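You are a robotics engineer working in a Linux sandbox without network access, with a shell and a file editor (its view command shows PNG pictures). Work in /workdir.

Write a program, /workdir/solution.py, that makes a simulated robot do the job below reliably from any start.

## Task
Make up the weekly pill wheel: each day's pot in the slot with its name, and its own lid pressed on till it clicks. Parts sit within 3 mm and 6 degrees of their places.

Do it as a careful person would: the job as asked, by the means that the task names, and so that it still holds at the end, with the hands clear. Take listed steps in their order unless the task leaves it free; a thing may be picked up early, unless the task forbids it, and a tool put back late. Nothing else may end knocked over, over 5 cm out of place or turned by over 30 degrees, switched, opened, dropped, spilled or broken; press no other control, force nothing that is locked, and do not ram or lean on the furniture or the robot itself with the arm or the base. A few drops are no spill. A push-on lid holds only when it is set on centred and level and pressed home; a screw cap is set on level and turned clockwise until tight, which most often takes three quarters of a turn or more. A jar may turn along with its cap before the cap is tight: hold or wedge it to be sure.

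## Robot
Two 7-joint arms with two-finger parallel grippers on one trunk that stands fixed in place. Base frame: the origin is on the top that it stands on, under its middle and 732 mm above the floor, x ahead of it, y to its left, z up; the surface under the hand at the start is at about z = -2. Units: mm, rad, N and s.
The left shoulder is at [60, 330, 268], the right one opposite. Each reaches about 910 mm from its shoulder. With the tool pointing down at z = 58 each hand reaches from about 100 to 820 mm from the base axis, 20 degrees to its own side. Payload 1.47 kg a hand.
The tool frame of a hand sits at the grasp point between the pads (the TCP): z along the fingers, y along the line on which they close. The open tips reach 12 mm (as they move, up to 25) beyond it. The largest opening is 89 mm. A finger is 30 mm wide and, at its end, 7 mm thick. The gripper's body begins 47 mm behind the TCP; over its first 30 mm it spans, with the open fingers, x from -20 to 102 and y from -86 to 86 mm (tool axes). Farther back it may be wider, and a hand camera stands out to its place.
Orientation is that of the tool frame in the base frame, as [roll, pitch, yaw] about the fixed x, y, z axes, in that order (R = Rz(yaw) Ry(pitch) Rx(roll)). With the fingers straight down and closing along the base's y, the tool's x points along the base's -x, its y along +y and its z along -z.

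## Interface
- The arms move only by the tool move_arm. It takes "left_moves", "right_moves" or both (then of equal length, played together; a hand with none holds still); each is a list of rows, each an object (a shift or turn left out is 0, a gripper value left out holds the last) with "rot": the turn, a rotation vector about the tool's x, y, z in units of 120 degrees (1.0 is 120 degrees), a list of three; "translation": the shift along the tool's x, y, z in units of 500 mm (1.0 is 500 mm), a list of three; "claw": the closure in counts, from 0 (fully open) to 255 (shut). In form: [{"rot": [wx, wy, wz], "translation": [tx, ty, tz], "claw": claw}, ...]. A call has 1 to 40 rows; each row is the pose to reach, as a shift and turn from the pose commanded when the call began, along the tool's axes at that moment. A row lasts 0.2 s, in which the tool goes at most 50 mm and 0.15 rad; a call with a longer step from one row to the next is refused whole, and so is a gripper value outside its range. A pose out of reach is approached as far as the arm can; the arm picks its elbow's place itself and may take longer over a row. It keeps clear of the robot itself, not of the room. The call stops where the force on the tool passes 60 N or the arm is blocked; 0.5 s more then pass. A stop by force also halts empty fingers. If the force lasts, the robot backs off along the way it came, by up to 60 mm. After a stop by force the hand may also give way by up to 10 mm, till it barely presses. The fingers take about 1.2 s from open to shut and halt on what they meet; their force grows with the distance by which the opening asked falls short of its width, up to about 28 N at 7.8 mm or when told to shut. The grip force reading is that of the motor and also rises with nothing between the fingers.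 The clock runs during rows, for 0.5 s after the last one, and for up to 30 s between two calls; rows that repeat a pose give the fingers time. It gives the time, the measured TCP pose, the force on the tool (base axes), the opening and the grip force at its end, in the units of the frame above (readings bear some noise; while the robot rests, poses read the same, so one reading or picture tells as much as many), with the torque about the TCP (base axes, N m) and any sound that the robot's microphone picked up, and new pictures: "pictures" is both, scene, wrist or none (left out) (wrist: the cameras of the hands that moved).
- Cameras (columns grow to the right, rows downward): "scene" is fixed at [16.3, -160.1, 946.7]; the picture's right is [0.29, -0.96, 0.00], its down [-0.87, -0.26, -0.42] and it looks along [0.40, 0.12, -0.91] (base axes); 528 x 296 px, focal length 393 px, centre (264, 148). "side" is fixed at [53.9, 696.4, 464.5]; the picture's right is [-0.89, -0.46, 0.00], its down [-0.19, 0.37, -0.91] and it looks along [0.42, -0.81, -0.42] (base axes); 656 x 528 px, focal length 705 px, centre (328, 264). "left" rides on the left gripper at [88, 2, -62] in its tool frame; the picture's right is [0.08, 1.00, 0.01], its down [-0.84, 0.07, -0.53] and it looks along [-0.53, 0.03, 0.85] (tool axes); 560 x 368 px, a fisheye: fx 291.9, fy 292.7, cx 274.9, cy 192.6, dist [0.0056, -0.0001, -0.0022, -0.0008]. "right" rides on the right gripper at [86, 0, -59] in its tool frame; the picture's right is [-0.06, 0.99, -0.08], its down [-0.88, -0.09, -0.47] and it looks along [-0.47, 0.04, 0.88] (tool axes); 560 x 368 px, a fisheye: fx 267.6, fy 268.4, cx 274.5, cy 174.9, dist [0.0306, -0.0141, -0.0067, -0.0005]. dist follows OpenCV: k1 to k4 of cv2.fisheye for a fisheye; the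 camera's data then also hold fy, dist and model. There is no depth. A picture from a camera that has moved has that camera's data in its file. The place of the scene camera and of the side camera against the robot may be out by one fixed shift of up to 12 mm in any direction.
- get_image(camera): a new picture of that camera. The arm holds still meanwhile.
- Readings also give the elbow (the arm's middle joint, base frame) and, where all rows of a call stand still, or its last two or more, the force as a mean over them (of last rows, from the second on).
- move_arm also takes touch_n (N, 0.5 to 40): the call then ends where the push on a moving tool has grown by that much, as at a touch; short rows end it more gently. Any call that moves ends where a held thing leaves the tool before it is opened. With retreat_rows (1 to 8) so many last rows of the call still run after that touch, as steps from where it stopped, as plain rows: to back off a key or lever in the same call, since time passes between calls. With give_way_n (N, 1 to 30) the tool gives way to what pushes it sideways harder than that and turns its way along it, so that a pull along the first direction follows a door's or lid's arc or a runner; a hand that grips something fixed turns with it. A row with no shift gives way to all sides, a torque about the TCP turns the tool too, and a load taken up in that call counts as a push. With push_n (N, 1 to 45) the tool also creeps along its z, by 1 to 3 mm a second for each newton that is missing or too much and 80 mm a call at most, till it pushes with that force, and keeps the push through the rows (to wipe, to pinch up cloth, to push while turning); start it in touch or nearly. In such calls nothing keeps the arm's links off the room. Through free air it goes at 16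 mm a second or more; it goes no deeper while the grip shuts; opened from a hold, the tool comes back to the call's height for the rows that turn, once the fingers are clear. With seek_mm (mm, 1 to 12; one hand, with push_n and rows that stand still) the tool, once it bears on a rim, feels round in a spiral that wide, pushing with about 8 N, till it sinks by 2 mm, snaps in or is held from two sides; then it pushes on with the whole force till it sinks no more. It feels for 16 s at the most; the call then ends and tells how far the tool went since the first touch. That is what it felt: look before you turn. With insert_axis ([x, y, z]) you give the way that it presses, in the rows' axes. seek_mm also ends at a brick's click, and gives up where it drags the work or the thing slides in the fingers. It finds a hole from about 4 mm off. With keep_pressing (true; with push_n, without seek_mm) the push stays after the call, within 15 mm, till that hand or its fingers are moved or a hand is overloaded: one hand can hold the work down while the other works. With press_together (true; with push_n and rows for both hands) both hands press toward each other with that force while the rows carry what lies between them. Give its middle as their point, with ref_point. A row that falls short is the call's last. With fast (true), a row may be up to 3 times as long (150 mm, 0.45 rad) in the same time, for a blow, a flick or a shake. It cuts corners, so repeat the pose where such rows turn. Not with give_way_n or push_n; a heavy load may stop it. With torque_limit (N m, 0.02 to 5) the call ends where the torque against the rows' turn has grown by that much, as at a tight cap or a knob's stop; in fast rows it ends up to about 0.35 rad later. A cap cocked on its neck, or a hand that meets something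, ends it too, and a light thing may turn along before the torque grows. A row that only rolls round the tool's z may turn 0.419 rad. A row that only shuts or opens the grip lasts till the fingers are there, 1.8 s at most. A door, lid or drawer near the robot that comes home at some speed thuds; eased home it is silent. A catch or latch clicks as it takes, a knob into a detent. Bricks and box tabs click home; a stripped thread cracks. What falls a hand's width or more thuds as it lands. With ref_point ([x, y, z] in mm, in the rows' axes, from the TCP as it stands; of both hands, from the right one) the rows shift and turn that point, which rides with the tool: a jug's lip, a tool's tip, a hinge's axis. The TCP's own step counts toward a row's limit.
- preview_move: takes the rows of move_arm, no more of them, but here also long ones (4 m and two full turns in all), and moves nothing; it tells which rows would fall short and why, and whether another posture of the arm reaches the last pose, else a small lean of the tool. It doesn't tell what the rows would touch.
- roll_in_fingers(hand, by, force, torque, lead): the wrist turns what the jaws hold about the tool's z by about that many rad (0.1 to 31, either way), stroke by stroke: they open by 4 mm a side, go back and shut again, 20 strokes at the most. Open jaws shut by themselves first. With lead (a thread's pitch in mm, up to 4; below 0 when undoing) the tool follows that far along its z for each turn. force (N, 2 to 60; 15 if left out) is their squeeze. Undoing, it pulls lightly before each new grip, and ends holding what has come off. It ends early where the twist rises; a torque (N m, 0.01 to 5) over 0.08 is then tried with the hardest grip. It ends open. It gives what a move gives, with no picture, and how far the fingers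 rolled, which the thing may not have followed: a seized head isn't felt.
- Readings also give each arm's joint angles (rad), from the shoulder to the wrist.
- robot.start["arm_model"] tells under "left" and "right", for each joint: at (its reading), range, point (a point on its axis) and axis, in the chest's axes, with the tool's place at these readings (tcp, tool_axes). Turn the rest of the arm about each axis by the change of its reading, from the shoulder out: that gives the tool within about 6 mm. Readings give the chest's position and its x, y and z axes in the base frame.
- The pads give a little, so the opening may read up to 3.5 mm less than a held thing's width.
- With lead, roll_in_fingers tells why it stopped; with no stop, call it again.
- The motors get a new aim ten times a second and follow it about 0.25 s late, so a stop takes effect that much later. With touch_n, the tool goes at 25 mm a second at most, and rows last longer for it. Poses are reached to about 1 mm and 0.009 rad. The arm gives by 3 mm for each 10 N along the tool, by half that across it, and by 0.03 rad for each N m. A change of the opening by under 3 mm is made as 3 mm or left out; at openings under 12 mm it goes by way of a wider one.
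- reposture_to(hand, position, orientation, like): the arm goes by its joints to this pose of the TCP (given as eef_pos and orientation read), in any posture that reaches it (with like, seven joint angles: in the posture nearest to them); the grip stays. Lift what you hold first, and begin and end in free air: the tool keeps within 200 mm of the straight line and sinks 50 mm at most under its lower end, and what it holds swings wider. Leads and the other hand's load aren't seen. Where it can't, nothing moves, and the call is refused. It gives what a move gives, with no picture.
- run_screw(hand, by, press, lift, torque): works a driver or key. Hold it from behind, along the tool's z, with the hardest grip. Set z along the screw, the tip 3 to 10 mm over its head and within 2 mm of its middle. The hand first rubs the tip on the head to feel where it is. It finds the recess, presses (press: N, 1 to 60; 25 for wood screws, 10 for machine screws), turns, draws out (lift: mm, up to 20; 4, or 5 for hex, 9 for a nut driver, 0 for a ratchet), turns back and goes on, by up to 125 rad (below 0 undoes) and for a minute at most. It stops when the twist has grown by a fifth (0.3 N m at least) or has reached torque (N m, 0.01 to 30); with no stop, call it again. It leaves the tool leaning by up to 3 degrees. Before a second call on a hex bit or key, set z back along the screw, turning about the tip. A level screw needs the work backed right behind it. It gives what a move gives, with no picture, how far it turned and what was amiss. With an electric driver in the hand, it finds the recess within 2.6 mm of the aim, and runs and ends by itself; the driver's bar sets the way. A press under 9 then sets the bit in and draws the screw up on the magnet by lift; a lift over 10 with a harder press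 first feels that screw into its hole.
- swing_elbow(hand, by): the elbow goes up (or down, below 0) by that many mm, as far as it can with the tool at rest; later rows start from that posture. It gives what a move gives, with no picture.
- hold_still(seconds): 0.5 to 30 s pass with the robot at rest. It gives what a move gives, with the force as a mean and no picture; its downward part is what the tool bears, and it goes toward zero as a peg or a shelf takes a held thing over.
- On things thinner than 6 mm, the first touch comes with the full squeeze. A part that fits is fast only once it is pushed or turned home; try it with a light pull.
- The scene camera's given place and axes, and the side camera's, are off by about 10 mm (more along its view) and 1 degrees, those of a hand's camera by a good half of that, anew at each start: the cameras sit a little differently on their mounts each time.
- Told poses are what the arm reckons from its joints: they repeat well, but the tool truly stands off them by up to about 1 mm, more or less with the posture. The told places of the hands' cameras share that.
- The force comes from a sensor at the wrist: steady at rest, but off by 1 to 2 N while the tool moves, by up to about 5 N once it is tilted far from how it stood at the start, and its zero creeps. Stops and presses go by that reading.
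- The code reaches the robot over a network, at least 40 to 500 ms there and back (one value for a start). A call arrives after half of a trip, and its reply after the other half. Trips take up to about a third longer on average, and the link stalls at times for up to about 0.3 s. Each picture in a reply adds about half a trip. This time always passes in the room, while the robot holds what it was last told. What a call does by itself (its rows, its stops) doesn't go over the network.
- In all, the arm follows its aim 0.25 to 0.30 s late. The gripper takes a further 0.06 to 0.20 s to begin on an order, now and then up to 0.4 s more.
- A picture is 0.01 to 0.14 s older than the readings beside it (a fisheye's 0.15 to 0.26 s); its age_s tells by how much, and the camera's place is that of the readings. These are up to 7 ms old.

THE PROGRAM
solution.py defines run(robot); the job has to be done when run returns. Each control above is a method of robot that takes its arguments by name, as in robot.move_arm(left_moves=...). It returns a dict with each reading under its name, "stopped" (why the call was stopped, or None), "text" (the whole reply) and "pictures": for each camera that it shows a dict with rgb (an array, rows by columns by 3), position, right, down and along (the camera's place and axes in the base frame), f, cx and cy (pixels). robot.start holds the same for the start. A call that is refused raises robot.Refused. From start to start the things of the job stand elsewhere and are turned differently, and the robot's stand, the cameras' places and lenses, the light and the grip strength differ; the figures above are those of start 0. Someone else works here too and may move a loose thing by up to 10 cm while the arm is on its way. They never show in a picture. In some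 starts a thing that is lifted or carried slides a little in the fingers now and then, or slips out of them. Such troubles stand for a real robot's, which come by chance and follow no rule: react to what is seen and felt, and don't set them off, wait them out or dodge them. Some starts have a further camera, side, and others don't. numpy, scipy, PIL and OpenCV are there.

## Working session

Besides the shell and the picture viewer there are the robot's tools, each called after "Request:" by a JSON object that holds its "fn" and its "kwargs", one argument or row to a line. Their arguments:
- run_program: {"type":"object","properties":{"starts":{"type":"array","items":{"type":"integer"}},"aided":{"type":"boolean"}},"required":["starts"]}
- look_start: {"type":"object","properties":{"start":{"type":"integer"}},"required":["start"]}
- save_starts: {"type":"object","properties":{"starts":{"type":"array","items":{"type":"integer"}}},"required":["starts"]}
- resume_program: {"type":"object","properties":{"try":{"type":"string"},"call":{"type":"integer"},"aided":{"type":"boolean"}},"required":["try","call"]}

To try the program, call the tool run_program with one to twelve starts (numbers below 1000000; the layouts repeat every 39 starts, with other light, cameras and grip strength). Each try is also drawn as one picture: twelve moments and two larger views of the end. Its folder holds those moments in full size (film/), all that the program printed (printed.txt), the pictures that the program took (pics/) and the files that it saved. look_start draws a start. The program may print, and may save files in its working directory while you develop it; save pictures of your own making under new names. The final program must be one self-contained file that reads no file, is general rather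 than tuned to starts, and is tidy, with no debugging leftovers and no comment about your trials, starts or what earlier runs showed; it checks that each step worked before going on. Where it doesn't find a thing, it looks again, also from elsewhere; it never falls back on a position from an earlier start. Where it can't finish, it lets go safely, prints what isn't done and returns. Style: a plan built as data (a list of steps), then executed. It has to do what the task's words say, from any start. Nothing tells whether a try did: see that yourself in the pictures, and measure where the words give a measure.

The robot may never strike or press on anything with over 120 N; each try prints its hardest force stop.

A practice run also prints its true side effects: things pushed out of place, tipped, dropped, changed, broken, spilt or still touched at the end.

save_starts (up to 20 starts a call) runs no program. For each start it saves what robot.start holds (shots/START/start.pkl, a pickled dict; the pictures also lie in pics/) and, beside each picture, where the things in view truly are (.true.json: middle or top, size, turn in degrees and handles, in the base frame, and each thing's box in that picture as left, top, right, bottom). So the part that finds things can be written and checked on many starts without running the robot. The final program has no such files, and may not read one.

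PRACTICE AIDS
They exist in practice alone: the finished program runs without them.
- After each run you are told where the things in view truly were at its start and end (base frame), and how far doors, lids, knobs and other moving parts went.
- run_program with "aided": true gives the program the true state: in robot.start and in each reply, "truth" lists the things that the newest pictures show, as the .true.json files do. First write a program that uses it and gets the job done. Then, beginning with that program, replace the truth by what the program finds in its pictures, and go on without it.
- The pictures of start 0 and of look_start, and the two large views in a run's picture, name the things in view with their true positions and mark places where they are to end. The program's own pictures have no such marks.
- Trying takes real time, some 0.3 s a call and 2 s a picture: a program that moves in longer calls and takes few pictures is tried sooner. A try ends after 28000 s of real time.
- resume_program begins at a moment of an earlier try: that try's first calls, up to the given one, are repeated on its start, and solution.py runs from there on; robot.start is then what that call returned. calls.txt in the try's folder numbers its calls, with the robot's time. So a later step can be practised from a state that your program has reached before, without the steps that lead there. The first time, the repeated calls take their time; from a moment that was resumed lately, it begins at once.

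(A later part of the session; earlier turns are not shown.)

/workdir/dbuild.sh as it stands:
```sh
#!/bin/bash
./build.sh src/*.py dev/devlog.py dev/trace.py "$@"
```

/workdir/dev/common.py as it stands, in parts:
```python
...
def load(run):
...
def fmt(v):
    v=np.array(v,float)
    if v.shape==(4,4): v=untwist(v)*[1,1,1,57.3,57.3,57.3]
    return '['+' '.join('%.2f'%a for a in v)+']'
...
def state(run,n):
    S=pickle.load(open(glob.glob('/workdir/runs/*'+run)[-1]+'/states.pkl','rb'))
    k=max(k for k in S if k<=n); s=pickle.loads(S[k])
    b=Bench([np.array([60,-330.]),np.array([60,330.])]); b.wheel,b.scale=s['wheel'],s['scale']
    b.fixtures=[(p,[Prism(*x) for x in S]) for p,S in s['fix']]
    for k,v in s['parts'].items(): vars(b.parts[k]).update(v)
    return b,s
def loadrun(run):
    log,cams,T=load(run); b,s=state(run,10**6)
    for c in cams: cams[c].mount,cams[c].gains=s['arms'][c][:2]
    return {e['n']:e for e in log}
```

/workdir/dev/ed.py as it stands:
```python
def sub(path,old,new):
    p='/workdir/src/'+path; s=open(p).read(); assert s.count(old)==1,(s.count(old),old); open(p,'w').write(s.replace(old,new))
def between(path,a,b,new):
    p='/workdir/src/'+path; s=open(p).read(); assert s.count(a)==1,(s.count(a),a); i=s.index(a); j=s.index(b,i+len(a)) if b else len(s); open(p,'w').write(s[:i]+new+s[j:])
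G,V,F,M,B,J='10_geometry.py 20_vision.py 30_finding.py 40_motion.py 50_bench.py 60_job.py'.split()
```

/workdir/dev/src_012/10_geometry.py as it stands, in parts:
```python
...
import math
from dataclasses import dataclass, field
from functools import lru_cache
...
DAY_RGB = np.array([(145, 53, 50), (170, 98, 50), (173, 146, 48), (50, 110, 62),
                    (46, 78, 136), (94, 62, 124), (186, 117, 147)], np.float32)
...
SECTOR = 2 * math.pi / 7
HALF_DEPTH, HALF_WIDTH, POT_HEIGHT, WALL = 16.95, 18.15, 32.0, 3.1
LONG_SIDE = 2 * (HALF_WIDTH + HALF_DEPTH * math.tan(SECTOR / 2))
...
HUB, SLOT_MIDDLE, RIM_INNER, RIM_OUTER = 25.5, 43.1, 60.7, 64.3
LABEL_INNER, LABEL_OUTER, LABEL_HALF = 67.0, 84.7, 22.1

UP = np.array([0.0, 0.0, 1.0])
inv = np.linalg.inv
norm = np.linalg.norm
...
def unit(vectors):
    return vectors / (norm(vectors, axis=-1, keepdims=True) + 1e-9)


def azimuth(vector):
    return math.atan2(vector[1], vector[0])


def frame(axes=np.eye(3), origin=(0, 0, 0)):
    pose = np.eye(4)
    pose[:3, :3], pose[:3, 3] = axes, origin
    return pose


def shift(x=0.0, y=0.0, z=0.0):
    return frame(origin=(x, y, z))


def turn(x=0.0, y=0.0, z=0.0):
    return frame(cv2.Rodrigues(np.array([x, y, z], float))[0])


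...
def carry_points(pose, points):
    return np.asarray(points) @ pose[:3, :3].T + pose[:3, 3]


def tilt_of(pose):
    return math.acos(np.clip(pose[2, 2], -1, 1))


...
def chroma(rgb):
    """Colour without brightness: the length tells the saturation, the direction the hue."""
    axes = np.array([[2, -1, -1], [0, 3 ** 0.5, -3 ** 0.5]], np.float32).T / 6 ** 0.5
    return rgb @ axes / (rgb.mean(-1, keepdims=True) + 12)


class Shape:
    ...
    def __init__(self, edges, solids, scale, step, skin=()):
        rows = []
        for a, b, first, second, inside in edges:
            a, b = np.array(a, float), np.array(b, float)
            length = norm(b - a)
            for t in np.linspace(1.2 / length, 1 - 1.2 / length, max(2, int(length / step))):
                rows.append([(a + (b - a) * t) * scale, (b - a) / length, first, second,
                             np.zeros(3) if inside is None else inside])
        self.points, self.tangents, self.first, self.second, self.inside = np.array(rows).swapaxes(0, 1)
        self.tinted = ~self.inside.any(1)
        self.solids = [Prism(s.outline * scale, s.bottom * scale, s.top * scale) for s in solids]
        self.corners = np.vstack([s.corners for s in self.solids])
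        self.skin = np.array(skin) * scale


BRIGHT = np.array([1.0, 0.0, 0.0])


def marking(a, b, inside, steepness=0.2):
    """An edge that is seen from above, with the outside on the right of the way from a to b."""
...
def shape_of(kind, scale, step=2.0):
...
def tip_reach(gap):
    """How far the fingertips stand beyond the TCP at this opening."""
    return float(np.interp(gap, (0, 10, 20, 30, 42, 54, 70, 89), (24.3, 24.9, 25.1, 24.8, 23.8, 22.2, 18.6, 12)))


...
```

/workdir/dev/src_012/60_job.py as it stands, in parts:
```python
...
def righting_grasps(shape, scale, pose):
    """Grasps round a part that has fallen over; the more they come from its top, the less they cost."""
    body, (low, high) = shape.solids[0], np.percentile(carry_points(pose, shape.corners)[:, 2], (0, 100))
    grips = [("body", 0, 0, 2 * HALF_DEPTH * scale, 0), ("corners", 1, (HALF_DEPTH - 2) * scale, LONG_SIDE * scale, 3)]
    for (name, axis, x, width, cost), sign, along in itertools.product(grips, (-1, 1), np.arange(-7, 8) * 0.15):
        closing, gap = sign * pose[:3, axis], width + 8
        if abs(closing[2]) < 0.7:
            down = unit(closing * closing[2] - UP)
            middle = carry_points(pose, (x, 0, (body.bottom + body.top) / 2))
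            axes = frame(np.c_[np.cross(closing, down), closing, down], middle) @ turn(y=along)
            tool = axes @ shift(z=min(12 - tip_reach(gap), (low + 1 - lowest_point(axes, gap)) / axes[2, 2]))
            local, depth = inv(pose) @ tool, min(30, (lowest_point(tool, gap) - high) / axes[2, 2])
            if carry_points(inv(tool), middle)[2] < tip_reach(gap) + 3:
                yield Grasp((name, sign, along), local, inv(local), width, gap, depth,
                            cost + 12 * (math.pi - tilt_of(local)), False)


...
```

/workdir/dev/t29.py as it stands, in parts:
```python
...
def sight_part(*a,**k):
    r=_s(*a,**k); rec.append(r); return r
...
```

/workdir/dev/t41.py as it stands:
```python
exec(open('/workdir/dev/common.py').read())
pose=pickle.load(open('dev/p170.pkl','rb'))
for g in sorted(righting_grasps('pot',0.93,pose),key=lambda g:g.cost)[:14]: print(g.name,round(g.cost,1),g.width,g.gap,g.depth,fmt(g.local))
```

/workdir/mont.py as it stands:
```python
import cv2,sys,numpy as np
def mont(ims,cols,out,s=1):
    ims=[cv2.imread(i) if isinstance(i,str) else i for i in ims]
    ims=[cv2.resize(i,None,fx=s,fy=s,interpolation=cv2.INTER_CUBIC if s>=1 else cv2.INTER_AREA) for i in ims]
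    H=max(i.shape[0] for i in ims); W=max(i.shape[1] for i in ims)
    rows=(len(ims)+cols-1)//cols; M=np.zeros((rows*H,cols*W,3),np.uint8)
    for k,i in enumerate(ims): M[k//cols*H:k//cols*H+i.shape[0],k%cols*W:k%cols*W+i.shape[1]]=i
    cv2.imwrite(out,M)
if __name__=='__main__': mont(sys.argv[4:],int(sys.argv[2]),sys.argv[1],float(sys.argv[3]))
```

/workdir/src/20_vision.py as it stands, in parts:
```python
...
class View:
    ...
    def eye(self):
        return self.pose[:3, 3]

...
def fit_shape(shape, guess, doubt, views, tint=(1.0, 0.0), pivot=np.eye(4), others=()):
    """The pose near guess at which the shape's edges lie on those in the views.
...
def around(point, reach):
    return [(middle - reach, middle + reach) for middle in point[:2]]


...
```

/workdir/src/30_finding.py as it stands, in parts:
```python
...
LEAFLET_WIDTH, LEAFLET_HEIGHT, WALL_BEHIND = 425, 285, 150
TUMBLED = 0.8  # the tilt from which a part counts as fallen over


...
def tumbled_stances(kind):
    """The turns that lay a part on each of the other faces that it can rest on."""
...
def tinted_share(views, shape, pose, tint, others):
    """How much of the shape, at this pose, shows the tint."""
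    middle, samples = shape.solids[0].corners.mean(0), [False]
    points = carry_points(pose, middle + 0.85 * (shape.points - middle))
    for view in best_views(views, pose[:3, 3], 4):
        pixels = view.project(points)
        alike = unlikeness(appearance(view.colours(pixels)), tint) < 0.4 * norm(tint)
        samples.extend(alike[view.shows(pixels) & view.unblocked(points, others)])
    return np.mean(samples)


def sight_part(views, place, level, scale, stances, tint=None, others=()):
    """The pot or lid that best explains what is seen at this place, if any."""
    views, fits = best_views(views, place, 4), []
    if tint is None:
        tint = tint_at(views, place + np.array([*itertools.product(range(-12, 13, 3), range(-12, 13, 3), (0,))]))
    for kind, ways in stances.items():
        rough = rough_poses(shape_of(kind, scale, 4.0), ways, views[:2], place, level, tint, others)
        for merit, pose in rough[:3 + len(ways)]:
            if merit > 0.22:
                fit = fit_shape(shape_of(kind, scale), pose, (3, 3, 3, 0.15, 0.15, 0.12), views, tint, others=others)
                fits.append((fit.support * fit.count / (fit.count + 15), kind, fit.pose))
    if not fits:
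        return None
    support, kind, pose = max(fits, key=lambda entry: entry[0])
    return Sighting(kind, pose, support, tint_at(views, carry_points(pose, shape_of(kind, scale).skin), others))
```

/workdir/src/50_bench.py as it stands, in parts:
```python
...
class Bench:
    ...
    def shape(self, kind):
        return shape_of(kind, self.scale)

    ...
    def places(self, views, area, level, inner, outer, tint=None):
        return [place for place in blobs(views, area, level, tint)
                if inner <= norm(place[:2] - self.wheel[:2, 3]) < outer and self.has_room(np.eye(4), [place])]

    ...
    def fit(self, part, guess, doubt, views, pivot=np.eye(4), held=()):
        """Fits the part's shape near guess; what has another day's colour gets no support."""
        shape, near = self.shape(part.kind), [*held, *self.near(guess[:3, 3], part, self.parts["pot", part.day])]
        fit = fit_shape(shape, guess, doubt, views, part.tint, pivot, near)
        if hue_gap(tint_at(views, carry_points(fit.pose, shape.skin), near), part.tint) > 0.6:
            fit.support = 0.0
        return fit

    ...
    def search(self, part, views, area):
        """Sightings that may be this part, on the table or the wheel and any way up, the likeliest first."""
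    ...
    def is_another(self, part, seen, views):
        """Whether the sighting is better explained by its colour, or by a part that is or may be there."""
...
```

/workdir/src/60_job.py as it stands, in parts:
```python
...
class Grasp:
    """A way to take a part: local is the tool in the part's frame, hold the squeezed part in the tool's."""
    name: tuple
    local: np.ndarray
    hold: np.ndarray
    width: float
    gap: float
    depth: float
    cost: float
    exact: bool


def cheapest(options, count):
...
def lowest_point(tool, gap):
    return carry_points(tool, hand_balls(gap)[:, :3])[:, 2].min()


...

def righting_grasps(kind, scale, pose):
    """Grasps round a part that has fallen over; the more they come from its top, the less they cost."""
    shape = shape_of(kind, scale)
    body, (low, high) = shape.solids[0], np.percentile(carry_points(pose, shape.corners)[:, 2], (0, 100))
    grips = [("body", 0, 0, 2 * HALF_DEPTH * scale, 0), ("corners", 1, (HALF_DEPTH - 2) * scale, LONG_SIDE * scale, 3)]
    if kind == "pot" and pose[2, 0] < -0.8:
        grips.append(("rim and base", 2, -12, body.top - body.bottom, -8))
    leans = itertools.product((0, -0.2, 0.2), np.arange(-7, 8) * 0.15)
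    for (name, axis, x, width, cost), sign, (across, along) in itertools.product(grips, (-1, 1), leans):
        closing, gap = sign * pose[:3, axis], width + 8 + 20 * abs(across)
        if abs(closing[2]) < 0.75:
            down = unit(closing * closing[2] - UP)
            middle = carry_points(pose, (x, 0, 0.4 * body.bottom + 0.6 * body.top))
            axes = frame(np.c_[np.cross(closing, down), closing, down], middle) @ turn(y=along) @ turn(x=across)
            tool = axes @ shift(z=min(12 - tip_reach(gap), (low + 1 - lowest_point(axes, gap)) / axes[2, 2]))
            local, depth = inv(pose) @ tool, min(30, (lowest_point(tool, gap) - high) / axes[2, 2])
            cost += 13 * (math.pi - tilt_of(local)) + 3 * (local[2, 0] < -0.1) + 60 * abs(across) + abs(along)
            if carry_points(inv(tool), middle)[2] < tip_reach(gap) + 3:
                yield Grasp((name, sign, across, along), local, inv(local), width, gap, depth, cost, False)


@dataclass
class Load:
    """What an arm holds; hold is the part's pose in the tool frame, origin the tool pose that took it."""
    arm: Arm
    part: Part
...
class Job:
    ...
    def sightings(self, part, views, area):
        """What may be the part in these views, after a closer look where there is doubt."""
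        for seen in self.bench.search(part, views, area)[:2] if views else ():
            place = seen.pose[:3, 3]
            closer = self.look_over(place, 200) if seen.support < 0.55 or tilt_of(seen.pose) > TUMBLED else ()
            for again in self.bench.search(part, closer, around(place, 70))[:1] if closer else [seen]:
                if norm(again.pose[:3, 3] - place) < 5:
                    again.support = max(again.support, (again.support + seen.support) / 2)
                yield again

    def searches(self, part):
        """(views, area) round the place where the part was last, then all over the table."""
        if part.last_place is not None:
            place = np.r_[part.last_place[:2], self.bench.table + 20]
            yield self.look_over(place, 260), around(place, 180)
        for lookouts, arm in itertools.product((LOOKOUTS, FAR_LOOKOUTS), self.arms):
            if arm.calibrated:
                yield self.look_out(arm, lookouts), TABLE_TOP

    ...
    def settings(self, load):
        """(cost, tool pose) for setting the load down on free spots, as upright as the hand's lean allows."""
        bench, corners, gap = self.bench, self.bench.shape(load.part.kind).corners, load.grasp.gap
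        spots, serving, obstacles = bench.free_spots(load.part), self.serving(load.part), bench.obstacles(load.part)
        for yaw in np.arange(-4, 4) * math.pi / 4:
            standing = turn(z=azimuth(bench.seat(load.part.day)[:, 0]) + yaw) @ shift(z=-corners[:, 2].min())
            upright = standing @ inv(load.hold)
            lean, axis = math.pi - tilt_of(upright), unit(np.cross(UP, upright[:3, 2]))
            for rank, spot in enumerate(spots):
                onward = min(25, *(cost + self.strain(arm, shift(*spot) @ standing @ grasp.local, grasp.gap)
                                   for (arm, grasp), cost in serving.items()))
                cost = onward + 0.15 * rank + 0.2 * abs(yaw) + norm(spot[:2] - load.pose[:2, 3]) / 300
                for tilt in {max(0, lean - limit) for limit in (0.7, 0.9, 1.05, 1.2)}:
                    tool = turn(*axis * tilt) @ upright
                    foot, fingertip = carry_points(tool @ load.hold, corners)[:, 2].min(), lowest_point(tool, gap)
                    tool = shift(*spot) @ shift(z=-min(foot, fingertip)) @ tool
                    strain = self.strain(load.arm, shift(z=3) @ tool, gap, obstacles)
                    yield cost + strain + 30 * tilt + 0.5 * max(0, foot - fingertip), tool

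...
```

View /workdir/v/b170.png

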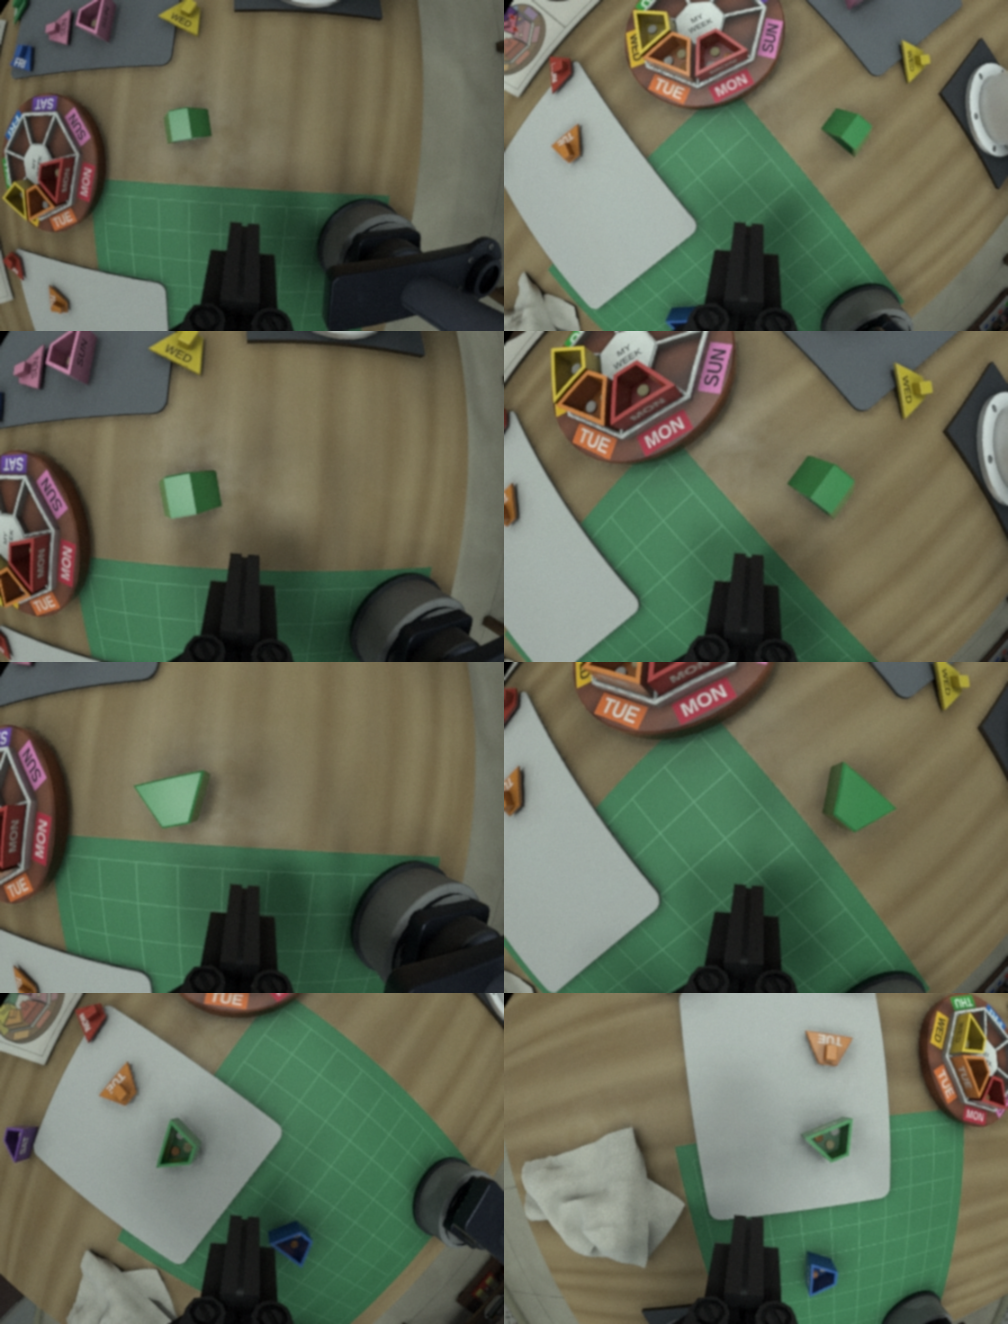

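```bash
cd /workdir && cat > dev/t43.py <<'E'
exec(open('/workdir/dev/common.py').read())
run='023_start170'
L=loadrun(run)
for ns,place in (((66,69),(190,-155)),((115,118),(190,-155)),((231,234),(186,-107)),((613,616),(315,107))):
    b,s=state(run,ns[0]); p=b.parts['pot',3]
    views=[L[n]['view'] for n in ns]
    print(ns,'tint',p.tint,azimuth(p.tint),{k:v[1].round(2) for k,v in s['arms'].items()})
    pl=b.places(views,around(np.r_[place,0.],70),b.table,0,1000,p.tint)
    print(' places',np.round(pl))
    for st in ([np.eye(4)],tumbled_stances('pot')):
        seen=sight_part(views,pl[0] if pl else np.r_[place,10.],b.table,b.scale,{'pot':st},p.tint,[])
        if seen: print(' ',fmt(seen.pose),round(seen.support,2),seen.tint,azimuth(seen.tint),tinted_share(views,b.shape('pot'),seen.pose,p.tint,[]),b.is_another(p,seen,views))
print({(k[0],k[1]):(round(float(azimuth(p.tint)),2),round(float(norm(p.tint)),2)) for k,p in b.parts.items()})
print([(round(float(azimuth(c)),2),round(float(norm(c)),2)) for c in chroma(DAY_RGB)])
E
OMP_NUM_THREADS=1 python dev/t43.py; cat src/20_vision.py
```

```text
(66, 69) tint [-0.23758101  0.26906264] 2.2941366567464914 {'right': array([0.99, 0.98, 1.04], dtype=float32), 'left': array([1.04, 0.96, 1.  ], dtype=float32)}
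 places [[ 186. -141.   10.]]
  [189.37 -123.87 10.64 -75.96 64.90 75.08] 0.48 [0.02691509 0.22434333] 1.4513942466581464 0.5525812619502868 True
(115, 118) tint [-0.23758101  0.26906264] 2.2941366567464914 {'right': array([0.99, 0.98, 1.04], dtype=float32), 'left': array([1.04, 0.96, 1.  ], dtype=float32)}
 places [[ 186. -141.   10.]]
  [194.28 -139.38 17.05 -0.82 0.10 96.21] 0.2 [-0.24228573  0.32849294] 2.206293062771747 0.638623326959847 False
  [189.69 -124.54 8.30 -75.42 64.45 74.87] 0.47 [-0.08289615  0.24257135] 1.9000930395983298 0.6577437858508605 False
(231, 234) tint [-0.23758101  0.26906264] 2.2941366567464914 {'right': array([0.99, 0.98, 1.04], dtype=float32), 'left': array([1.04, 0.96, 1.  ], dtype=float32)}
 places [[ 188. -111.   10.]
 [ 116.  -66.   10.]
 [ 179.  -39.   10.]]
  [187.09 -107.69 22.30 -0.31 -0.40 -82.40] 0.25 [-0.26144171  0.3370714 ] 2.230498046087446 0.5544933078393881 False
  [187.14 -107.94 -6.67 135.13 -118.41 0.61] 0.38 [-0.15959834  0.26599593] 2.111217969013814 0.5105162523900574 False
(613, 616) tint [-0.23758101  0.26906264] 2.2941366567464914 {'right': array([0.99, 0.98, 1.04], dtype=float32), 'left': array([1.04, 0.96, 1.  ], dtype=float32)}
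 places [[317.  94.  10.]
 [245. 157.  10.]]
  [316.19 103.68 28.66 1.22 2.01 8.15] 0.45 [-0.19548601  0.23537886] 2.2638698570464886 0.6195028680688337 False
  [315.19 104.47 -1.11 -177.94 -12.14 2.72] 0.39 [-0.13581441  0.21014828] 2.144551227957382 0.5755258126195029 False
{('pot', 0): (0.02, 0.55), ('pot', 1): (0.43, 0.59), ('pot', 2): (0.84, 0.5), ('pot', 3): (2.29, 0.36), ('pot', 4): (-2.48, 0.56), ('pot', 5): (-1.54, 0.31), ('pot', 6): (-0.47, 0.26), ('lid', 0): (0.1, 0.6), ('lid', 1): (0.48, 0.56), ('lid', 2): (0.88, 0.61), ('lid', 3): (2.28, 0.52), ('lid', 4): (-2.45, 0.65), ('lid', 5): (-1.52, 0.37), ('lid', 6): (-0.39, 0.28)}
[(0.03, 0.81), (0.41, 0.72), (0.84, 0.69), (2.28, 0.52), (-2.45, 0.65), (-1.55, 0.42), (-0.45, 0.3)]
# ------------------------------------------------------------------------------------------ vision

@dataclass
class Camera:
    """What has been learnt about a camera: the error of its told place, its colour cast, what blocks its sight."""
    mount: np.ndarray = field(default_factory=lambda: np.eye(4))
    gains: np.ndarray = field(default_factory=lambda: np.ones(3, np.float32))
    screens: tuple = ()


class View:
    """One picture with its lens model. blockers are (pose, solids) of what stands in the way."""

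    def __init__(self, picture, camera, blockers=()):
        u, _, vt = np.linalg.svd(np.column_stack([picture["right"], picture["down"], picture["along"]]))
        self.told = frame(u @ vt, picture["position"])
        self.camera, self.blockers = camera, list(blockers)
        self.focal = np.array([picture["f"], picture.get("fy", picture["f"])])
        self.centre = np.array([picture["cx"], picture["cy"]])
        self.bend = np.r_[1, picture["dist"]][::-1] if picture.get("model") == "fisheye" else None
        self.image = cv2.GaussianBlur(np.asarray(picture["rgb"], np.float32), (0, 0), 0.6)

    @property
    def pose(self):
        return self.told @ self.camera.mount

    @property
    def eye(self):
        return self.pose[:3, 3]

    def project(self, points):
        seen = carry_points(inv(self.pose), points)
        if self.bend is None:
            return seen[..., :2] / np.maximum(seen[..., 2:], 1) * self.focal + self.centre
        off_axis = np.hypot(seen[..., 0], seen[..., 1]) + 1e-9
        angle = np.arctan2(off_axis, seen[..., 2])
        bent = angle * np.polyval(self.bend, np.minimum(angle, 1.3) ** 2)
        return seen[..., :2] * (bent / off_axis)[..., None] * self.focal + self.centre

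    def shows(self, pixels):
        size = np.array(self.image.shape[1::-1])
        return (((pixels > 3) & (pixels < size - 4)).all(-1)
                & (norm((pixels - self.centre) / self.focal, axis=-1) < 0.97))

    def unblocked(self, points, others=()):
        free = np.ones(len(points), bool)
        for pose, solids in (*self.camera.screens, *self.blockers, *others):
            back = inv(pose)
            local, eye = carry_points(back, points), carry_points(back, self.eye)
            for solid in solids:
                free &= ~solid.hides(local, eye, 0.6)
        return free

    def colours(self, pixels):
        pixels = pixels.astype(np.float32)
        flat = pixels if pixels.ndim == 3 else pixels[None]
        found = cv2.remap(self.image, flat, None, cv2.INTER_LINEAR, borderMode=cv2.BORDER_REPLICATE)
        return found.reshape(*pixels.shape[:-1], 3) * self.camera.gains

    def pixels_per_mm(self, point):
        return self.focal[0] / norm(point - self.eye)


def appearance(rgb):
    return np.concatenate([0.8 * np.log(rgb.mean(-1, keepdims=True) + 12), chroma(rgb)], -1)


def unlikeness(look, tint):
    """How far a colour is from being the tint, or a richer one of the same hue."""
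    along, across = look[..., 1:] @ unit(tint), look[..., 1:] @ (unit(tint)[::-1] * (1, -1))
    return np.hypot(np.maximum(norm(tint) - along, 0), across)


@dataclass
class Profiles:
    """Edge evidence across each visible model point, at half-pixel steps about its expected place."""
    contrast: np.ndarray
    peaks: np.ndarray
    places: np.ndarray
    slopes: np.ndarray
    weights: np.ndarray


@dataclass
class Sketch:
    """A shape's visible edge points in one view. flow tells how their pixels follow a shift."""
    points: np.ndarray
    pixels: np.ndarray
    flow: np.ndarray
    across: np.ndarray
    inside: np.ndarray
    outline: np.ndarray
    crease: np.ndarray


def sketch(view, shape, pose, others=()):
    eye = carry_points(inv(pose), view.eye)
    sight = unit(eye - shape.points)
    facing = np.sort([(sight * shape.first).sum(1), (sight * shape.second).sum(1)], axis=0)
    outline = shape.tinted & (facing[0] <= 0)
    seen, backed = (facing[1] > 0) & (outline | (facing[0] > 0.15)), np.zeros(len(sight), bool)
    for solid in shape.solids:
        seen &= ~solid.hides(shape.points, eye, -0.05)
        backed |= solid.hides(shape.points, shape.points - 60 * sight, -0.05)
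    points = carry_points(pose, shape.points)
    pixels = view.project(points)
    seen &= view.shows(pixels) & view.unblocked(points, others)
    if seen.sum() < 12:
        return None
    points, pixels, outline, axes = points[seen], pixels[seen], outline[seen], pose[:3, :3]
    flow = 10 * (view.project(points[:, None] + 0.1 * np.eye(3)) - pixels[:, None]).swapaxes(1, 2)
    across = unit(np.einsum("nij,nj->ni", flow, shape.tangents[seen] @ axes.T))[:, ::-1] * (1, -1)
    outward = np.where(outline[:, None], (shape.first + shape.second)[seen], np.cross(shape.tangents[seen], UP))
    across *= np.sign(np.einsum("ni,nij,nj->n", across, flow, outward @ axes.T) + 1e-9)[:, None]
    outline &= ~backed[seen]
    return Sketch(points, pixels, flow, across, shape.inside[seen], outline, shape.tinted[seen] & ~outline)


def edge_profiles(view, shape, pose, tint, reach, pivot, others):
    drawn = sketch(view, shape, pose, others)
    if drawn is None:
        return None
    points, pixels, flow, across, inside, outline, crease = vars(drawn).values()
    along = across[:, ::-1] * (1, -1)
    steps = np.arange(-2 * reach - 3, 2 * reach + 4) / 2
    line = pixels[:, None] + across[:, None] * steps[None, :, None]
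    rgb = sum(view.colours(line + k * along[:, None]) for k in (-1.3, 0, 1.3)) / 3

    look = appearance(rgb)
    change, foreign = look[:, :-6] - look[:, 6:], unlikeness(look, tint)
    expected = np.where(outline[:, None], 1.3 * (foreign[:, 6:] - foreign[:, :-6]),
                        np.einsum("nkc,nc->nk", change, inside))
    contrast = np.maximum(expected, np.where(crease, 0.7, 0.2 * outline)[:, None] * norm(change, axis=2))
    contrast = contrast ** 2 / (contrast ** 2 + 0.16 ** 2)

    steep = norm(rgb[:, 3:-1] - rgb[:, 1:-3], axis=2)
    before, here, after = steep[:, :-2], steep[:, 1:-1], steep[:, 2:]
    peaks = (here >= before) & (here > after)
    places = steps[3:-3] + peaks * 0.25 * (before - after) / np.minimum(before - 2 * here + after, -1e-6)

    about = pose @ pivot
    push = np.einsum("ni,nij->nj", across, flow) @ about[:3, :3]
    slopes = np.hstack([push, np.cross(carry_points(inv(about), points), push)])
    return Profiles(contrast, peaks, places, slopes, np.where(crease, 0.4, 1.0))


@dataclass
class Fit:
    pose: np.ndarray
    support: float = 0.0
    count: int = 0


def fit_shape(shape, guess, doubt, views, tint=(1.0, 0.0), pivot=np.eye(4), others=()):
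    """The pose near guess at which the shape's edges lie on those in the views.

    doubt holds the spreads of the three shifts and three turns, in the frame guess @ pivot. A random
    search finds the right edges; least squares then settles on them. support (0 to 1) tells how much
    of the expected contrast is there.
    """
    doubt, state, rng = np.array(doubt, float), np.zeros(6), np.random.default_rng(0)

    def pose_at(z):
        return guess @ pivot @ twist(z * doubt) @ inv(pivot)

    def measure(reach):
        found = [edge_profiles(v, shape, pose_at(state), np.asarray(tint), reach, pivot, others) for v in views]
        found = [vars(p).values() for p in found if p is not None]
        return Profiles(*map(np.concatenate, zip(*found))) if found else None

    spread = max(v.pixels_per_mm(guess[:3, 3]) for v in views) * max(doubt[:3].max(), 20 * doubt[3:].max())
    for reach, width in ((int(np.clip(3 * spread, 4, 24)), 1.0), (5, min(0.4, 1.5 / spread))):
        seen = measure(reach)
        if seen is None:
            return Fit(guess)
        mean, root, rows = np.zeros(6), np.eye(6) * width, np.arange(len(seen.slopes))[:, None]
        for blur in np.geomspace(reach / 2.5, 0.8, 6):
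            table = ndimage.gaussian_filter1d(seen.contrast, blur, axis=1)
            table[:, [0, -1]] = 0
            tries = mean + rng.standard_normal((500, 6)) @ root.T
            columns = np.clip(2 * ((seen.slopes * doubt) @ tries.T + reach) + 0.5, 0, 4 * reach).astype(int)
            merit = seen.weights @ table[rows, columns] / seen.weights.sum() - 0.002 * ((state + tries) ** 2).sum(1)
            best = tries[np.argsort(merit)[-25:]]
            mean, root = best[-12:].mean(0), np.linalg.cholesky(1.3 * np.cov(best.T) + 1e-6 * np.eye(6))
        state += mean

    for tolerance in (1.5, 1.0, 0.7, 0.7):
        seen = measure(3)
        if seen is None:
            return Fit(guess)
        merit = seen.contrast * seen.peaks / (1 + (seen.places / (2 * tolerance)) ** 2)
        pick = np.arange(len(merit)), merit.argmax(1)
        miss, strength = seen.places[pick], (seen.contrast * seen.peaks)[pick] * seen.weights
        slopes, step = seen.slopes * doubt, np.zeros(6)
        for _ in range(4):
            trust = strength / (1 + ((miss - slopes @ step) / tolerance) ** 2) ** 2
            step = np.linalg.solve(slopes.T * trust @ slopes + np.eye(6), slopes.T @ (trust * miss) - state)
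        state += step
    support = strength @ np.exp(-0.5 * (miss - slopes @ step) ** 2) / seen.weights.sum()
    return Fit(pose_at(state), float(support), len(miss))


def from_above(view, area, height, cell):
    """The view laid flat on a level plane: colours, where they are valid, and the cells' places."""
    (x0, x1), (y0, y1) = area
    xs, ys = np.meshgrid(np.arange(x0, x1, cell), np.arange(y0, y1, cell))
    points = np.dstack([xs, ys, np.full_like(xs, height)])
    pixels = view.project(points)
    return view.colours(pixels), view.shows(pixels), points


def detail(rgb, valid):
    """What stands out from its surroundings in a flat picture, at half the resolution."""
    look = (appearance(rgb) * (0.7, 1, 1)).astype(np.float32)
    look = (look - cv2.GaussianBlur(look, (0, 0), 12)) * valid[..., None]
    return cv2.GaussianBlur(look, (0, 0), 1.6)[::2, ::2].copy()


@lru_cache(maxsize=None)
def wheel_drawing(scale, yaw, filled):
    xs, ys = np.meshgrid(*[np.arange(-66, 67) * 1.5] * 2)
    day = np.round((yaw - np.arctan2(ys, xs)) / SECTOR)
    local = (xs + 1j * ys) * np.exp(-1j * (yaw - day * SECTOR)) / scale
    out, side, day = local.real, abs(local.imag), day.astype(int) % 7
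    drawing = np.full((*xs.shape, 3), (95, 65, 50), np.float32)
    slot = (out > HUB) & (out < RIM_INNER) & (side < out * math.tan(SECTOR / 2) - 1.8)
    drawing[(out < RIM_OUTER) & ~slot] = 190
    painted = (out > LABEL_INNER) & (out < LABEL_OUTER) & (side < LABEL_HALF) | slot & np.isin(day, filled)
    drawing[painted] = DAY_RGB[day[painted]]
    return detail(drawing, abs(local) < DISC_RADIUS - 2)


def spot_wheel(views, area, height, scales, filled=()):
    """Matches a drawing of the wheel against the views: (pose, scale) of the best likeness."""
    layers = [from_above(view, area, height + FRAME_HEIGHT / 2, 1.5) for view in views]
    flats, places, found = [detail(rgb, valid) for rgb, valid, _ in layers], layers[0][2], []
    for scale, yaw in itertools.product(scales, np.arange(56) * SECTOR / 8):
        drawing = wheel_drawing(scale, yaw, filled)
        likeness = sum(np.maximum(cv2.matchTemplate(flat, drawing, cv2.TM_CCORR_NORMED), 0) ** 2 for flat in flats)
        row, column = np.unravel_index(likeness.argmax(), likeness.shape)
        found.append((likeness[row, column], *places[2 * row + 66, 2 * column + 66, :2], yaw, scale))
    _, x, y, yaw, scale = max(found)
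    return shift(x, y, height) @ turn(z=yaw), scale


def around(point, reach):
    return [(middle - reach, middle + reach) for middle in point[:2]]


def calibrate_on_wheel(views, rough):
    """Sets the views' camera right from several looks at the empty wheel: (wheel pose, scale)."""
    sightings = []
    for view in views:
        pose, scale = spot_wheel([view], around(rough[:3, 3], 135), rough[2, 3], np.geomspace(0.84, 1.18, 7))
        fit = fit_shape(shape_of("wheel", scale), pose, (3, 3, 4, 0.012, 0.012, 0.04), [view])
        if fit.support > 0.45:
            sightings.append((view, inv(view.pose) @ fit.pose, scale))
    if len(sightings) < len(views) - 1:
        raise Trouble("the wheel was not seen clearly enough to calibrate the camera")

    def misfit(x):
        back, rows = inv(shift(*x[6:9]) @ turn(z=x[9])), [x[:3] / 8, x[3:6] / 0.012]
        for view, seen, scale in sightings:
            placed = view.told @ twist(x[:6]) @ frame(seen[:3, :3], seen[:3, 3] * x[10] / scale)
            rows.append(untwist(back @ placed) / (0.25, 0.25, 0.25, 0.003, 0.003, 0.002))
        return np.concatenate(rows)

    first = sightings[0][0].pose @ sightings[0][1]
    x = least_squares(misfit, np.r_[np.zeros(6), first[:3, 3], azimuth(first[:, 0]), 1.0], x_scale="jac").x
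    if abs(misfit(x)).max() > 6:
        raise Trouble("the looks at the wheel do not agree")
    camera, wheel = views[0].camera, shift(*x[6:9]) @ turn(z=x[9])
    camera.mount = twist(x[:6])
    hub = carry_points(wheel, [(20 * x[10] * math.cos(a), 20 * x[10] * math.sin(a), FRAME_HEIGHT) for a in range(44)])
    white = np.median(np.vstack([view.colours(view.project(hub)) for view in views]), axis=0)
    camera.gains = camera.gains * white.mean() / white
    return wheel, float(x[10])
```

```bash
cd /workdir && cat > dev/t44.py <<'E'
exec(open('/workdir/dev/common.py').read())
run='022_start170'
L=loadrun(run); b,s=state(run,80)
for cam in ('right','left'):
    ns=[n for n,e in L.items() if e['cam']==cam and 36<n<=77]; print(cam,ns)
    for n in ns:
        v=L[n]['view']; f=fit_shape(b.shape('wheel'),b.wheel,(3,3,4,.012,.012,.04),[v])
        print(' ',n,v.eye.round(),fmt(inv(b.wheel)@f.pose),round(f.support,2),f.count, L[n]['pic'].get('age_s'))
run='023_start170'
L=loadrun(run)
for ns,place in (((231,234),(186,-107)),((613,616),(315,107))):
    b,s=state(run,ns[0]); p=b.parts['pot',3]
    views=[L[n]['view'] for n in ns]
    print([(fmt(x.pose),x.support) for x in b.search(p,views,around(np.r_[place,0.],180))])
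    seen=sight_part(views,np.r_[place,10.],b.table,b.scale,{'pot':[np.eye(4)]+tumbled_stances('pot')},p.tint,[])
    for v in views:
        f=fit_shape(b.shape('pot'),seen.pose,(3,3,.1,.01,.01,.1),[v],p.tint); print(fmt(f.pose),f.support)
E
OMP_NUM_THREADS=1 python dev/t44.py
```

```text
right [42, 45, 48, 51, 54, 57]
  42 [234. -91. 279.] [-0.69 -0.04 -1.95 -0.07 -0.22 0.23] 0.86 720 0.214
  45 [353. -98. 183.] [-1.02 -0.25 -1.44 -0.05 0.06 0.28] 0.85 618 0.211
  48 [306. -33. 147.] [-0.62 0.07 -1.86 0.03 -0.08 0.37] 0.85 548 0.192
  51 [ 432. -178.  147.] [-0.66 -0.25 -1.62 -0.07 -0.08 0.45] 0.9 591 0.2
  54 [ 385. -112.  183.] [-0.70 0.11 -2.18 -0.02 -0.25 0.42] 0.87 629 0.214
  57 [ 503. -119.  280.] [-0.29 -0.15 -2.04 0.04 0.03 0.40] 0.87 722 0.205
left [37, 62, 65, 68, 71, 74, 77]
  37 [312. 146. 289.] [2.00 1.23 0.17 -0.14 -0.15 -0.06] 0.76 410 0.172
  62 [ 374. -201.  305.] [0.15 0.21 0.86 0.35 -0.34 0.02] 0.76 722 0.185
  65 [ 382. -104.  187.] [-0.07 0.18 0.28 0.06 0.06 -0.02] 0.8 650 0.179
  68 [ 311. -156.  164.] [-0.09 -0.23 0.09 -0.05 -0.06 0.14] 0.81 619 0.174
  71 [429. -50. 162.] [-0.29 -0.02 0.05 0.08 -0.07 0.01] 0.83 625 0.182
  74 [ 355. -100.  187.] [0.37 -0.03 0.40 0.07 -0.37 -0.05] 0.82 653 0.176
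  77 [356.   8. 295.] [0.05 -0.23 0.29 -0.23 -0.17 -0.06] 0.78 722 0.18
[]
[187.83 -109.19 -6.65 134.82 -118.66 0.30] 0.4578370161616657
[187.11 -107.90 -6.67 135.12 -118.40 0.55] 0.5913360772823496
[('[316.22 103.63 28.62 1.31 2.07 8.23]', np.float64(0.4533706958809677))]
[316.41 103.26 28.60 1.29 1.98 8.86] 0.5354325794567328
[315.44 104.06 28.66 1.08 1.61 8.51] 0.5288126971041812
```

```bash
cd /workdir/dev && cat > e15.py <<'E'
from ed import *
between(J,'def righting_grasps(','\n\n@dataclass\nclass Load','''def righting_grasps(kind, scale, pose):
    """Grasps round a part that has fallen over; the less the hand has to lean to right it, the less they cost.

    A pot that lies on its long wall offers little hold at its corners, so it may be rolled onto a flank first.
    """
    shape = shape_of(kind, scale)
    body, (low, high) = shape.solids[0], np.percentile(carry_points(pose, shape.corners)[:, 2], (0, 100))
    grips = [("body", 0, 0, 2 * HALF_DEPTH * scale, 0, np.eye(4)),
             ("corners", 1, (HALF_DEPTH - 2) * scale, LONG_SIDE * scale, 3, np.eye(4))]
    if kind == "pot" and pose[2, 0] < -0.8:
        flanks = (turn(y=math.pi / 2) @ turn(z=side * (math.pi + SECTOR) / 2) for side in (-1, 1))
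        grips += [("rim and base", 2, 0, body.top - body.bottom, -1, flank) for flank in flanks]
    leans = itertools.product((0, -0.2, 0.2), np.arange(-7, 8) * 0.15)
    for (name, axis, x, width, cost, stance), sign, (across, along) in itertools.product(grips, (-1, 1), leans):
        closing, gap = sign * pose[:3, axis], width + 8 + 20 * abs(across)
        if abs(closing[2]) < 0.75:
            down = unit(closing * closing[2] - UP)
            middle = carry_points(pose, (x, 0, (body.bottom + body.top) / 2))
            axes = frame(np.c_[np.cross(closing, down), closing, down], middle) @ turn(y=along) @ turn(x=across)
            tool = axes @ shift(z=min(12 - tip_reach(gap), (low + 1 - lowest_point(axes, gap)) / axes[2, 2]))
            local, depth = inv(pose) @ tool, min(30, (lowest_point(tool, gap) - high) / axes[2, 2])
            cost += 12 * (math.pi - tilt_of(stance @ local)) + 3 * ((stance @ local)[2, 0] < 0) + 60 * abs(across)
            if carry_points(inv(tool), middle)[2] < tip_reach(gap) + 3:
                yield Grasp((name, sign, across, along), local, inv(local), width, gap, depth, cost, False, stance)
''')
sub(J,'''            middle = carry_points(pose, (x, 0, (body.bottom + body.top) / 2))
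''','''            middle = carry_points(pose, (x, 0, body.top - (0.5 if axis == 2 else 0.4) * (body.top - body.bottom)))
''')
sub(J,'''    """A way to take a part: local is the tool in the part's frame, hold the squeezed part in the tool's."""
''','''    """A way to take a part: local is the tool in the part's frame, hold the squeezed part in the tool's.

    stance is the turn in which the part is set down if it has to be taken afresh.
    """
''')
sub(J,'''    exact: bool
''','''    exact: bool
    stance: np.ndarray = field(default_factory=lambda: np.eye(4))
''')
sub(J,'upright = standing @ inv(load.hold)','upright = standing @ load.grasp.stance @ inv(load.hold)')
between(J,'            for again in self.bench.search(part, closer','\n    def searches','''            for again in self.bench.search(part, closer, around(place, 70))[:1] if closer else [seen]:
                if norm(again.pose[:3, 3] - place) < 5:
                    again.support = max(again.support, (again.support + seen.support) / 2)
                yield again
            if closer and seen.support > 0.5:
                yield replace(seen, support=seen.support - 0.12)
''')
sub(G,'from dataclasses import dataclass, field','from dataclasses import dataclass, field, replace')
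sub(G,'''        self.skin = np.array(skin) * scale
''','''        self.skin = np.array(skin) * scale
        self.core = 0.85 * self.points + 0.15 * self.solids[0].corners.mean(0)

    def samples(self, pose):
        """The points at which the thing shows its colour in this pose."""
        return carry_points(pose, self.core if tilt_of(pose) > TUMBLED else self.skin)
''')
sub(F,'''TUMBLED = 0.8  # the tilt from which a part counts as fallen over
''','')
sub(G,'''LABEL_INNER, LABEL_OUTER, LABEL_HALF = 67.0, 84.7, 22.1
''','''LABEL_INNER, LABEL_OUTER, LABEL_HALF = 67.0, 84.7, 22.1
TUMBLED = 0.8  # the tilt from which a part counts as fallen over
''')
sub(F,'''    middle, samples = shape.solids[0].corners.mean(0), [False]
    points = carry_points(pose, middle + 0.85 * (shape.points - middle))
''','''    points, samples = carry_points(pose, shape.core), [False]
''')
sub(F,'carry_points(pose, shape_of(kind, scale).skin)','shape_of(kind, scale).samples(pose)')
sub(B,'carry_points(fit.pose, shape.skin)','shape.samples(fit.pose)')
E
python e15.py; cd ..; ./dbuild.sh dev/x_res.py; OMP_NUM_THREADS=1 python dev/t41.py;  OMP_NUM_THREADS=1 python dev/t43.py
```

```text
('rim and base', 1, 0, np.float64(-0.8999999999999999)) 12.4 29.016000000000002 37.016000000000005 30 [-12.21 15.41 -14.51 86.32 30.06 30.06]
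('rim and base', -1, 0, np.float64(-0.8999999999999999)) 12.4 29.016000000000002 37.016000000000005 30 [-12.23 -15.40 -14.51 -86.30 30.11 -30.11]
('rim and base', -1, 0, np.float64(1.05)) 13.6 29.016000000000002 37.016000000000005 30 [-10.40 18.15 -14.51 -29.41 110.53 -110.53]
('rim and base', 1, 0, np.float64(1.05)) 13.6 29.016000000000002 37.016000000000005 30 [-10.42 -18.14 -14.51 29.48 110.49 110.49]
('rim and base', 1, 0, np.float64(-0.75)) 14.2 29.016000000000002 37.016000000000005 30 [-13.28 12.39 -14.51 84.47 36.72 36.72]
('rim and base', -1, 0, np.float64(-0.75)) 14.2 29.016000000000002 37.016000000000005 30 [-13.30 -12.37 -14.51 -84.45 36.78 -36.78]
('rim and base', -1, 0, np.float64(0.8999999999999999)) 15.4 29.016000000000002 37.016000000000005 30 [-12.14 15.32 -14.51 -36.61 105.13 -105.13]
('rim and base', 1, 0, np.float64(0.8999999999999999)) 15.4 29.016000000000002 37.016000000000005 30 [-12.16 -15.30 -14.51 36.67 105.09 105.09]
('rim and base', 1, 0, np.float64(-0.6)) 16.0 29.016000000000002 37.016000000000005 30 [-13.80 9.45 -14.51 82.23 43.34 43.34]
('rim and base', -1, 0, np.float64(-0.6)) 16.0 29.016000000000002 37.016000000000005 30 [-13.81 -9.43 -14.51 -82.21 43.40 -43.40]
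('rim and base', -1, 0, np.float64(0.75)) 17.2 29.016000000000002 37.016000000000005 30 [-13.28 12.39 -14.51 -43.27 99.53 -99.53]
('rim and base', 1, 0, np.float64(0.75)) 17.2 29.016000000000002 37.016000000000005 30 [-13.30 -12.37 -14.51 43.32 99.49 99.49]
('rim and base', 1, 0, np.float64(-0.44999999999999996)) 17.8 29.016000000000002 37.016000000000005 30 [-13.67 6.61 -14.51 79.61 49.92 49.92]
('rim and base', -1, 0, np.float64(-0.44999999999999996)) 17.8 29.016000000000002 37.016000000000005 30 [-13.68 -6.60 -14.51 -79.58 49.97 -49.97]
(66, 69) tint [-0.23758101  0.26906264] 2.2941366567464914 {'right': array([0.99, 0.98, 1.04], dtype=float32), 'left': array([1.04, 0.96, 1.  ], dtype=float32)}
 places [[ 186. -141.   10.]]
  [189.37 -123.87 10.64 -75.96 64.90 75.08] 0.48 [-0.22370831  0.32960013] 2.167101577248449 0.5525812619502868 False
(115, 118) tint [-0.23758101  0.26906264] 2.2941366567464914 {'right': array([0.99, 0.98, 1.04], dtype=float32), 'left': array([1.04, 0.96, 1.  ], dtype=float32)}
 places [[ 186. -141.   10.]]
  [194.28 -139.38 17.05 -0.82 0.10 96.21] 0.2 [-0.24228573  0.32849294] 2.206293062771747 0.638623326959847 False
  [189.69 -124.54 8.30 -75.42 64.45 74.87] 0.47 [-0.24715037  0.35201699] 2.1829288577036485 0.6577437858508605 False
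(231, 234) tint [-0.23758101  0.26906264] 2.2941366567464914 {'right': array([0.99, 0.98, 1.04], dtype=float32), 'left': array([1.04, 0.96, 1.  ], dtype=float32)}
 places [[ 188. -111.   10.]
 [ 116.  -66.   10.]
 [ 179.  -39.   10.]]
  [187.09 -107.69 22.30 -0.31 -0.40 -82.40] 0.25 [-0.26144171  0.3370714 ] 2.230498046087446 0.5544933078393881 False
  [187.14 -107.94 -6.67 135.13 -118.41 0.61] 0.38 [-0.28576341  0.32705539] 2.2889157759298735 0.5105162523900574 False
(613, 616) tint [-0.23758101  0.26906264] 2.2941366567464914 {'right': array([0.99, 0.98, 1.04], dtype=float32), 'left': array([1.04, 0.96, 1.  ], dtype=float32)}
 places [[317.  94.  10.]
 [245. 157.  10.]]
  [316.19 103.68 28.66 1.22 2.01 8.15] 0.45 [-0.19548601  0.23537886] 2.2638698570464886 0.6195028680688337 False
  [315.19 104.47 -1.11 -177.94 -12.14 2.72] 0.39 [-0.18561558  0.24126133] 2.226569921766955 0.5755258126195029 False
{('pot', 0): (0.02, 0.55), ('pot', 1): (0.43, 0.59), ('pot', 2): (0.84, 0.5), ('pot', 3): (2.29, 0.36), ('pot', 4): (-2.48, 0.56), ('pot', 5): (-1.54, 0.31), ('pot', 6): (-0.47, 0.26), ('lid', 0): (0.1, 0.6), ('lid', 1): (0.48, 0.56), ('lid', 2): (0.88, 0.61), ('lid', 3): (2.28, 0.52), ('lid', 4): (-2.45, 0.65), ('lid', 5): (-1.52, 0.37), ('lid', 6): (-0.39, 0.28)}
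[(0.03, 0.81), (0.41, 0.72), (0.84, 0.69), (2.28, 0.52), (-2.45, 0.65), (-1.55, 0.42), (-0.45, 0.3)]
```

Request:
{"fn": "resume_program", "kwargs": {
  "try": "022_start170",
  "call": 161
}}

```text
start 170: the program ran to its end; ended at 464 s after 152 calls; force stops 0; side effects: none; picture: runs/024_start170/film.png
truly, at the start (base frame, mm): pill wheel base middle [373.0, -109.0, 9.0], turned -109.0 degrees; monday pot middle [417.0, 210.0, 14.0], turned -24.0 degrees; tuesday pot middle [216.0, 61.0, 10.0], turned 42.0 degrees; wednesday pot middle [326.0, 91.0, 14.0], turned -30.0 degrees; thursday pot middle [395.0, -418.0, 14.0], turned 132.0 degrees; friday pot middle [163.0, 138.0, 8.0], turned 168.0 degrees; saturday pot middle [524.0, 205.0, 8.0], turned -93.0 degrees; sunday pot middle [298.0, -268.0, 14.0], turned -96.0 degrees; monday lid middle [481.0, 32.0, 9.0], turned 146.0 degrees; tuesday lid middle [404.0, 85.0, 9.0], turned 72.0 degrees; wednesday lid middle [192.0, -261.0, 6.0], turned 150.0 degrees; thursday lid middle [452.0, -338.0, 8.0], turned 111.0 degrees; friday lid middle [422.0, -251.0, 9.0], turned 158.0 degrees; saturday lid middle [234.0, -431.0, 5.0], turned 88.0 degrees; sunday lid middle [358.0, -273.0, 9.0], turned -88.0 degrees; grey lid board middle [324.0, -320.0, -4.0], turned -95.0 degrees
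truly, at the end (base frame, mm): pill wheel base middle [373.0, -109.0, 9.0], turned -109.0 degrees; monday pot middle [335.0, -97.0, 30.0], turned -109.0 degrees; tuesday pot middle [360.0, -71.0, 30.0], turned -160.0 degrees; wednesday pot middle [394.0, -74.0, 30.0], turned 148.0 degrees; thursday pot middle [413.0, -105.0, 30.0], turned 97.0 degrees; friday pot middle [402.0, -138.0, 30.0], turned 45.0 degrees; saturday pot middle [524.0, 205.0, 8.0], turned -93.0 degrees; sunday pot middle [298.0, -268.0, 14.0], turned -96.0 degrees; monday lid middle [481.0, 32.0, 9.0], turned 146.0 degrees; tuesday lid middle [404.0, 85.0, 9.0], turned 72.0 degrees; wednesday lid middle [192.0, -261.0, 6.0], turned 150.0 degrees; thursday lid middle [452.0, -338.0, 8.0], turned 111.0 degrees; friday lid middle [422.0, -251.0, 9.0], turned 158.0 degrees; saturday lid middle [234.0, -431.0, 5.0], turned 88.0 degrees; sunday lid middle [358.0, -273.0, 9.0], turned -88.0 degrees; pill wheel leaflet middle [608.0, -120.0, 131.0], turned -95.0 degrees
152 []
```

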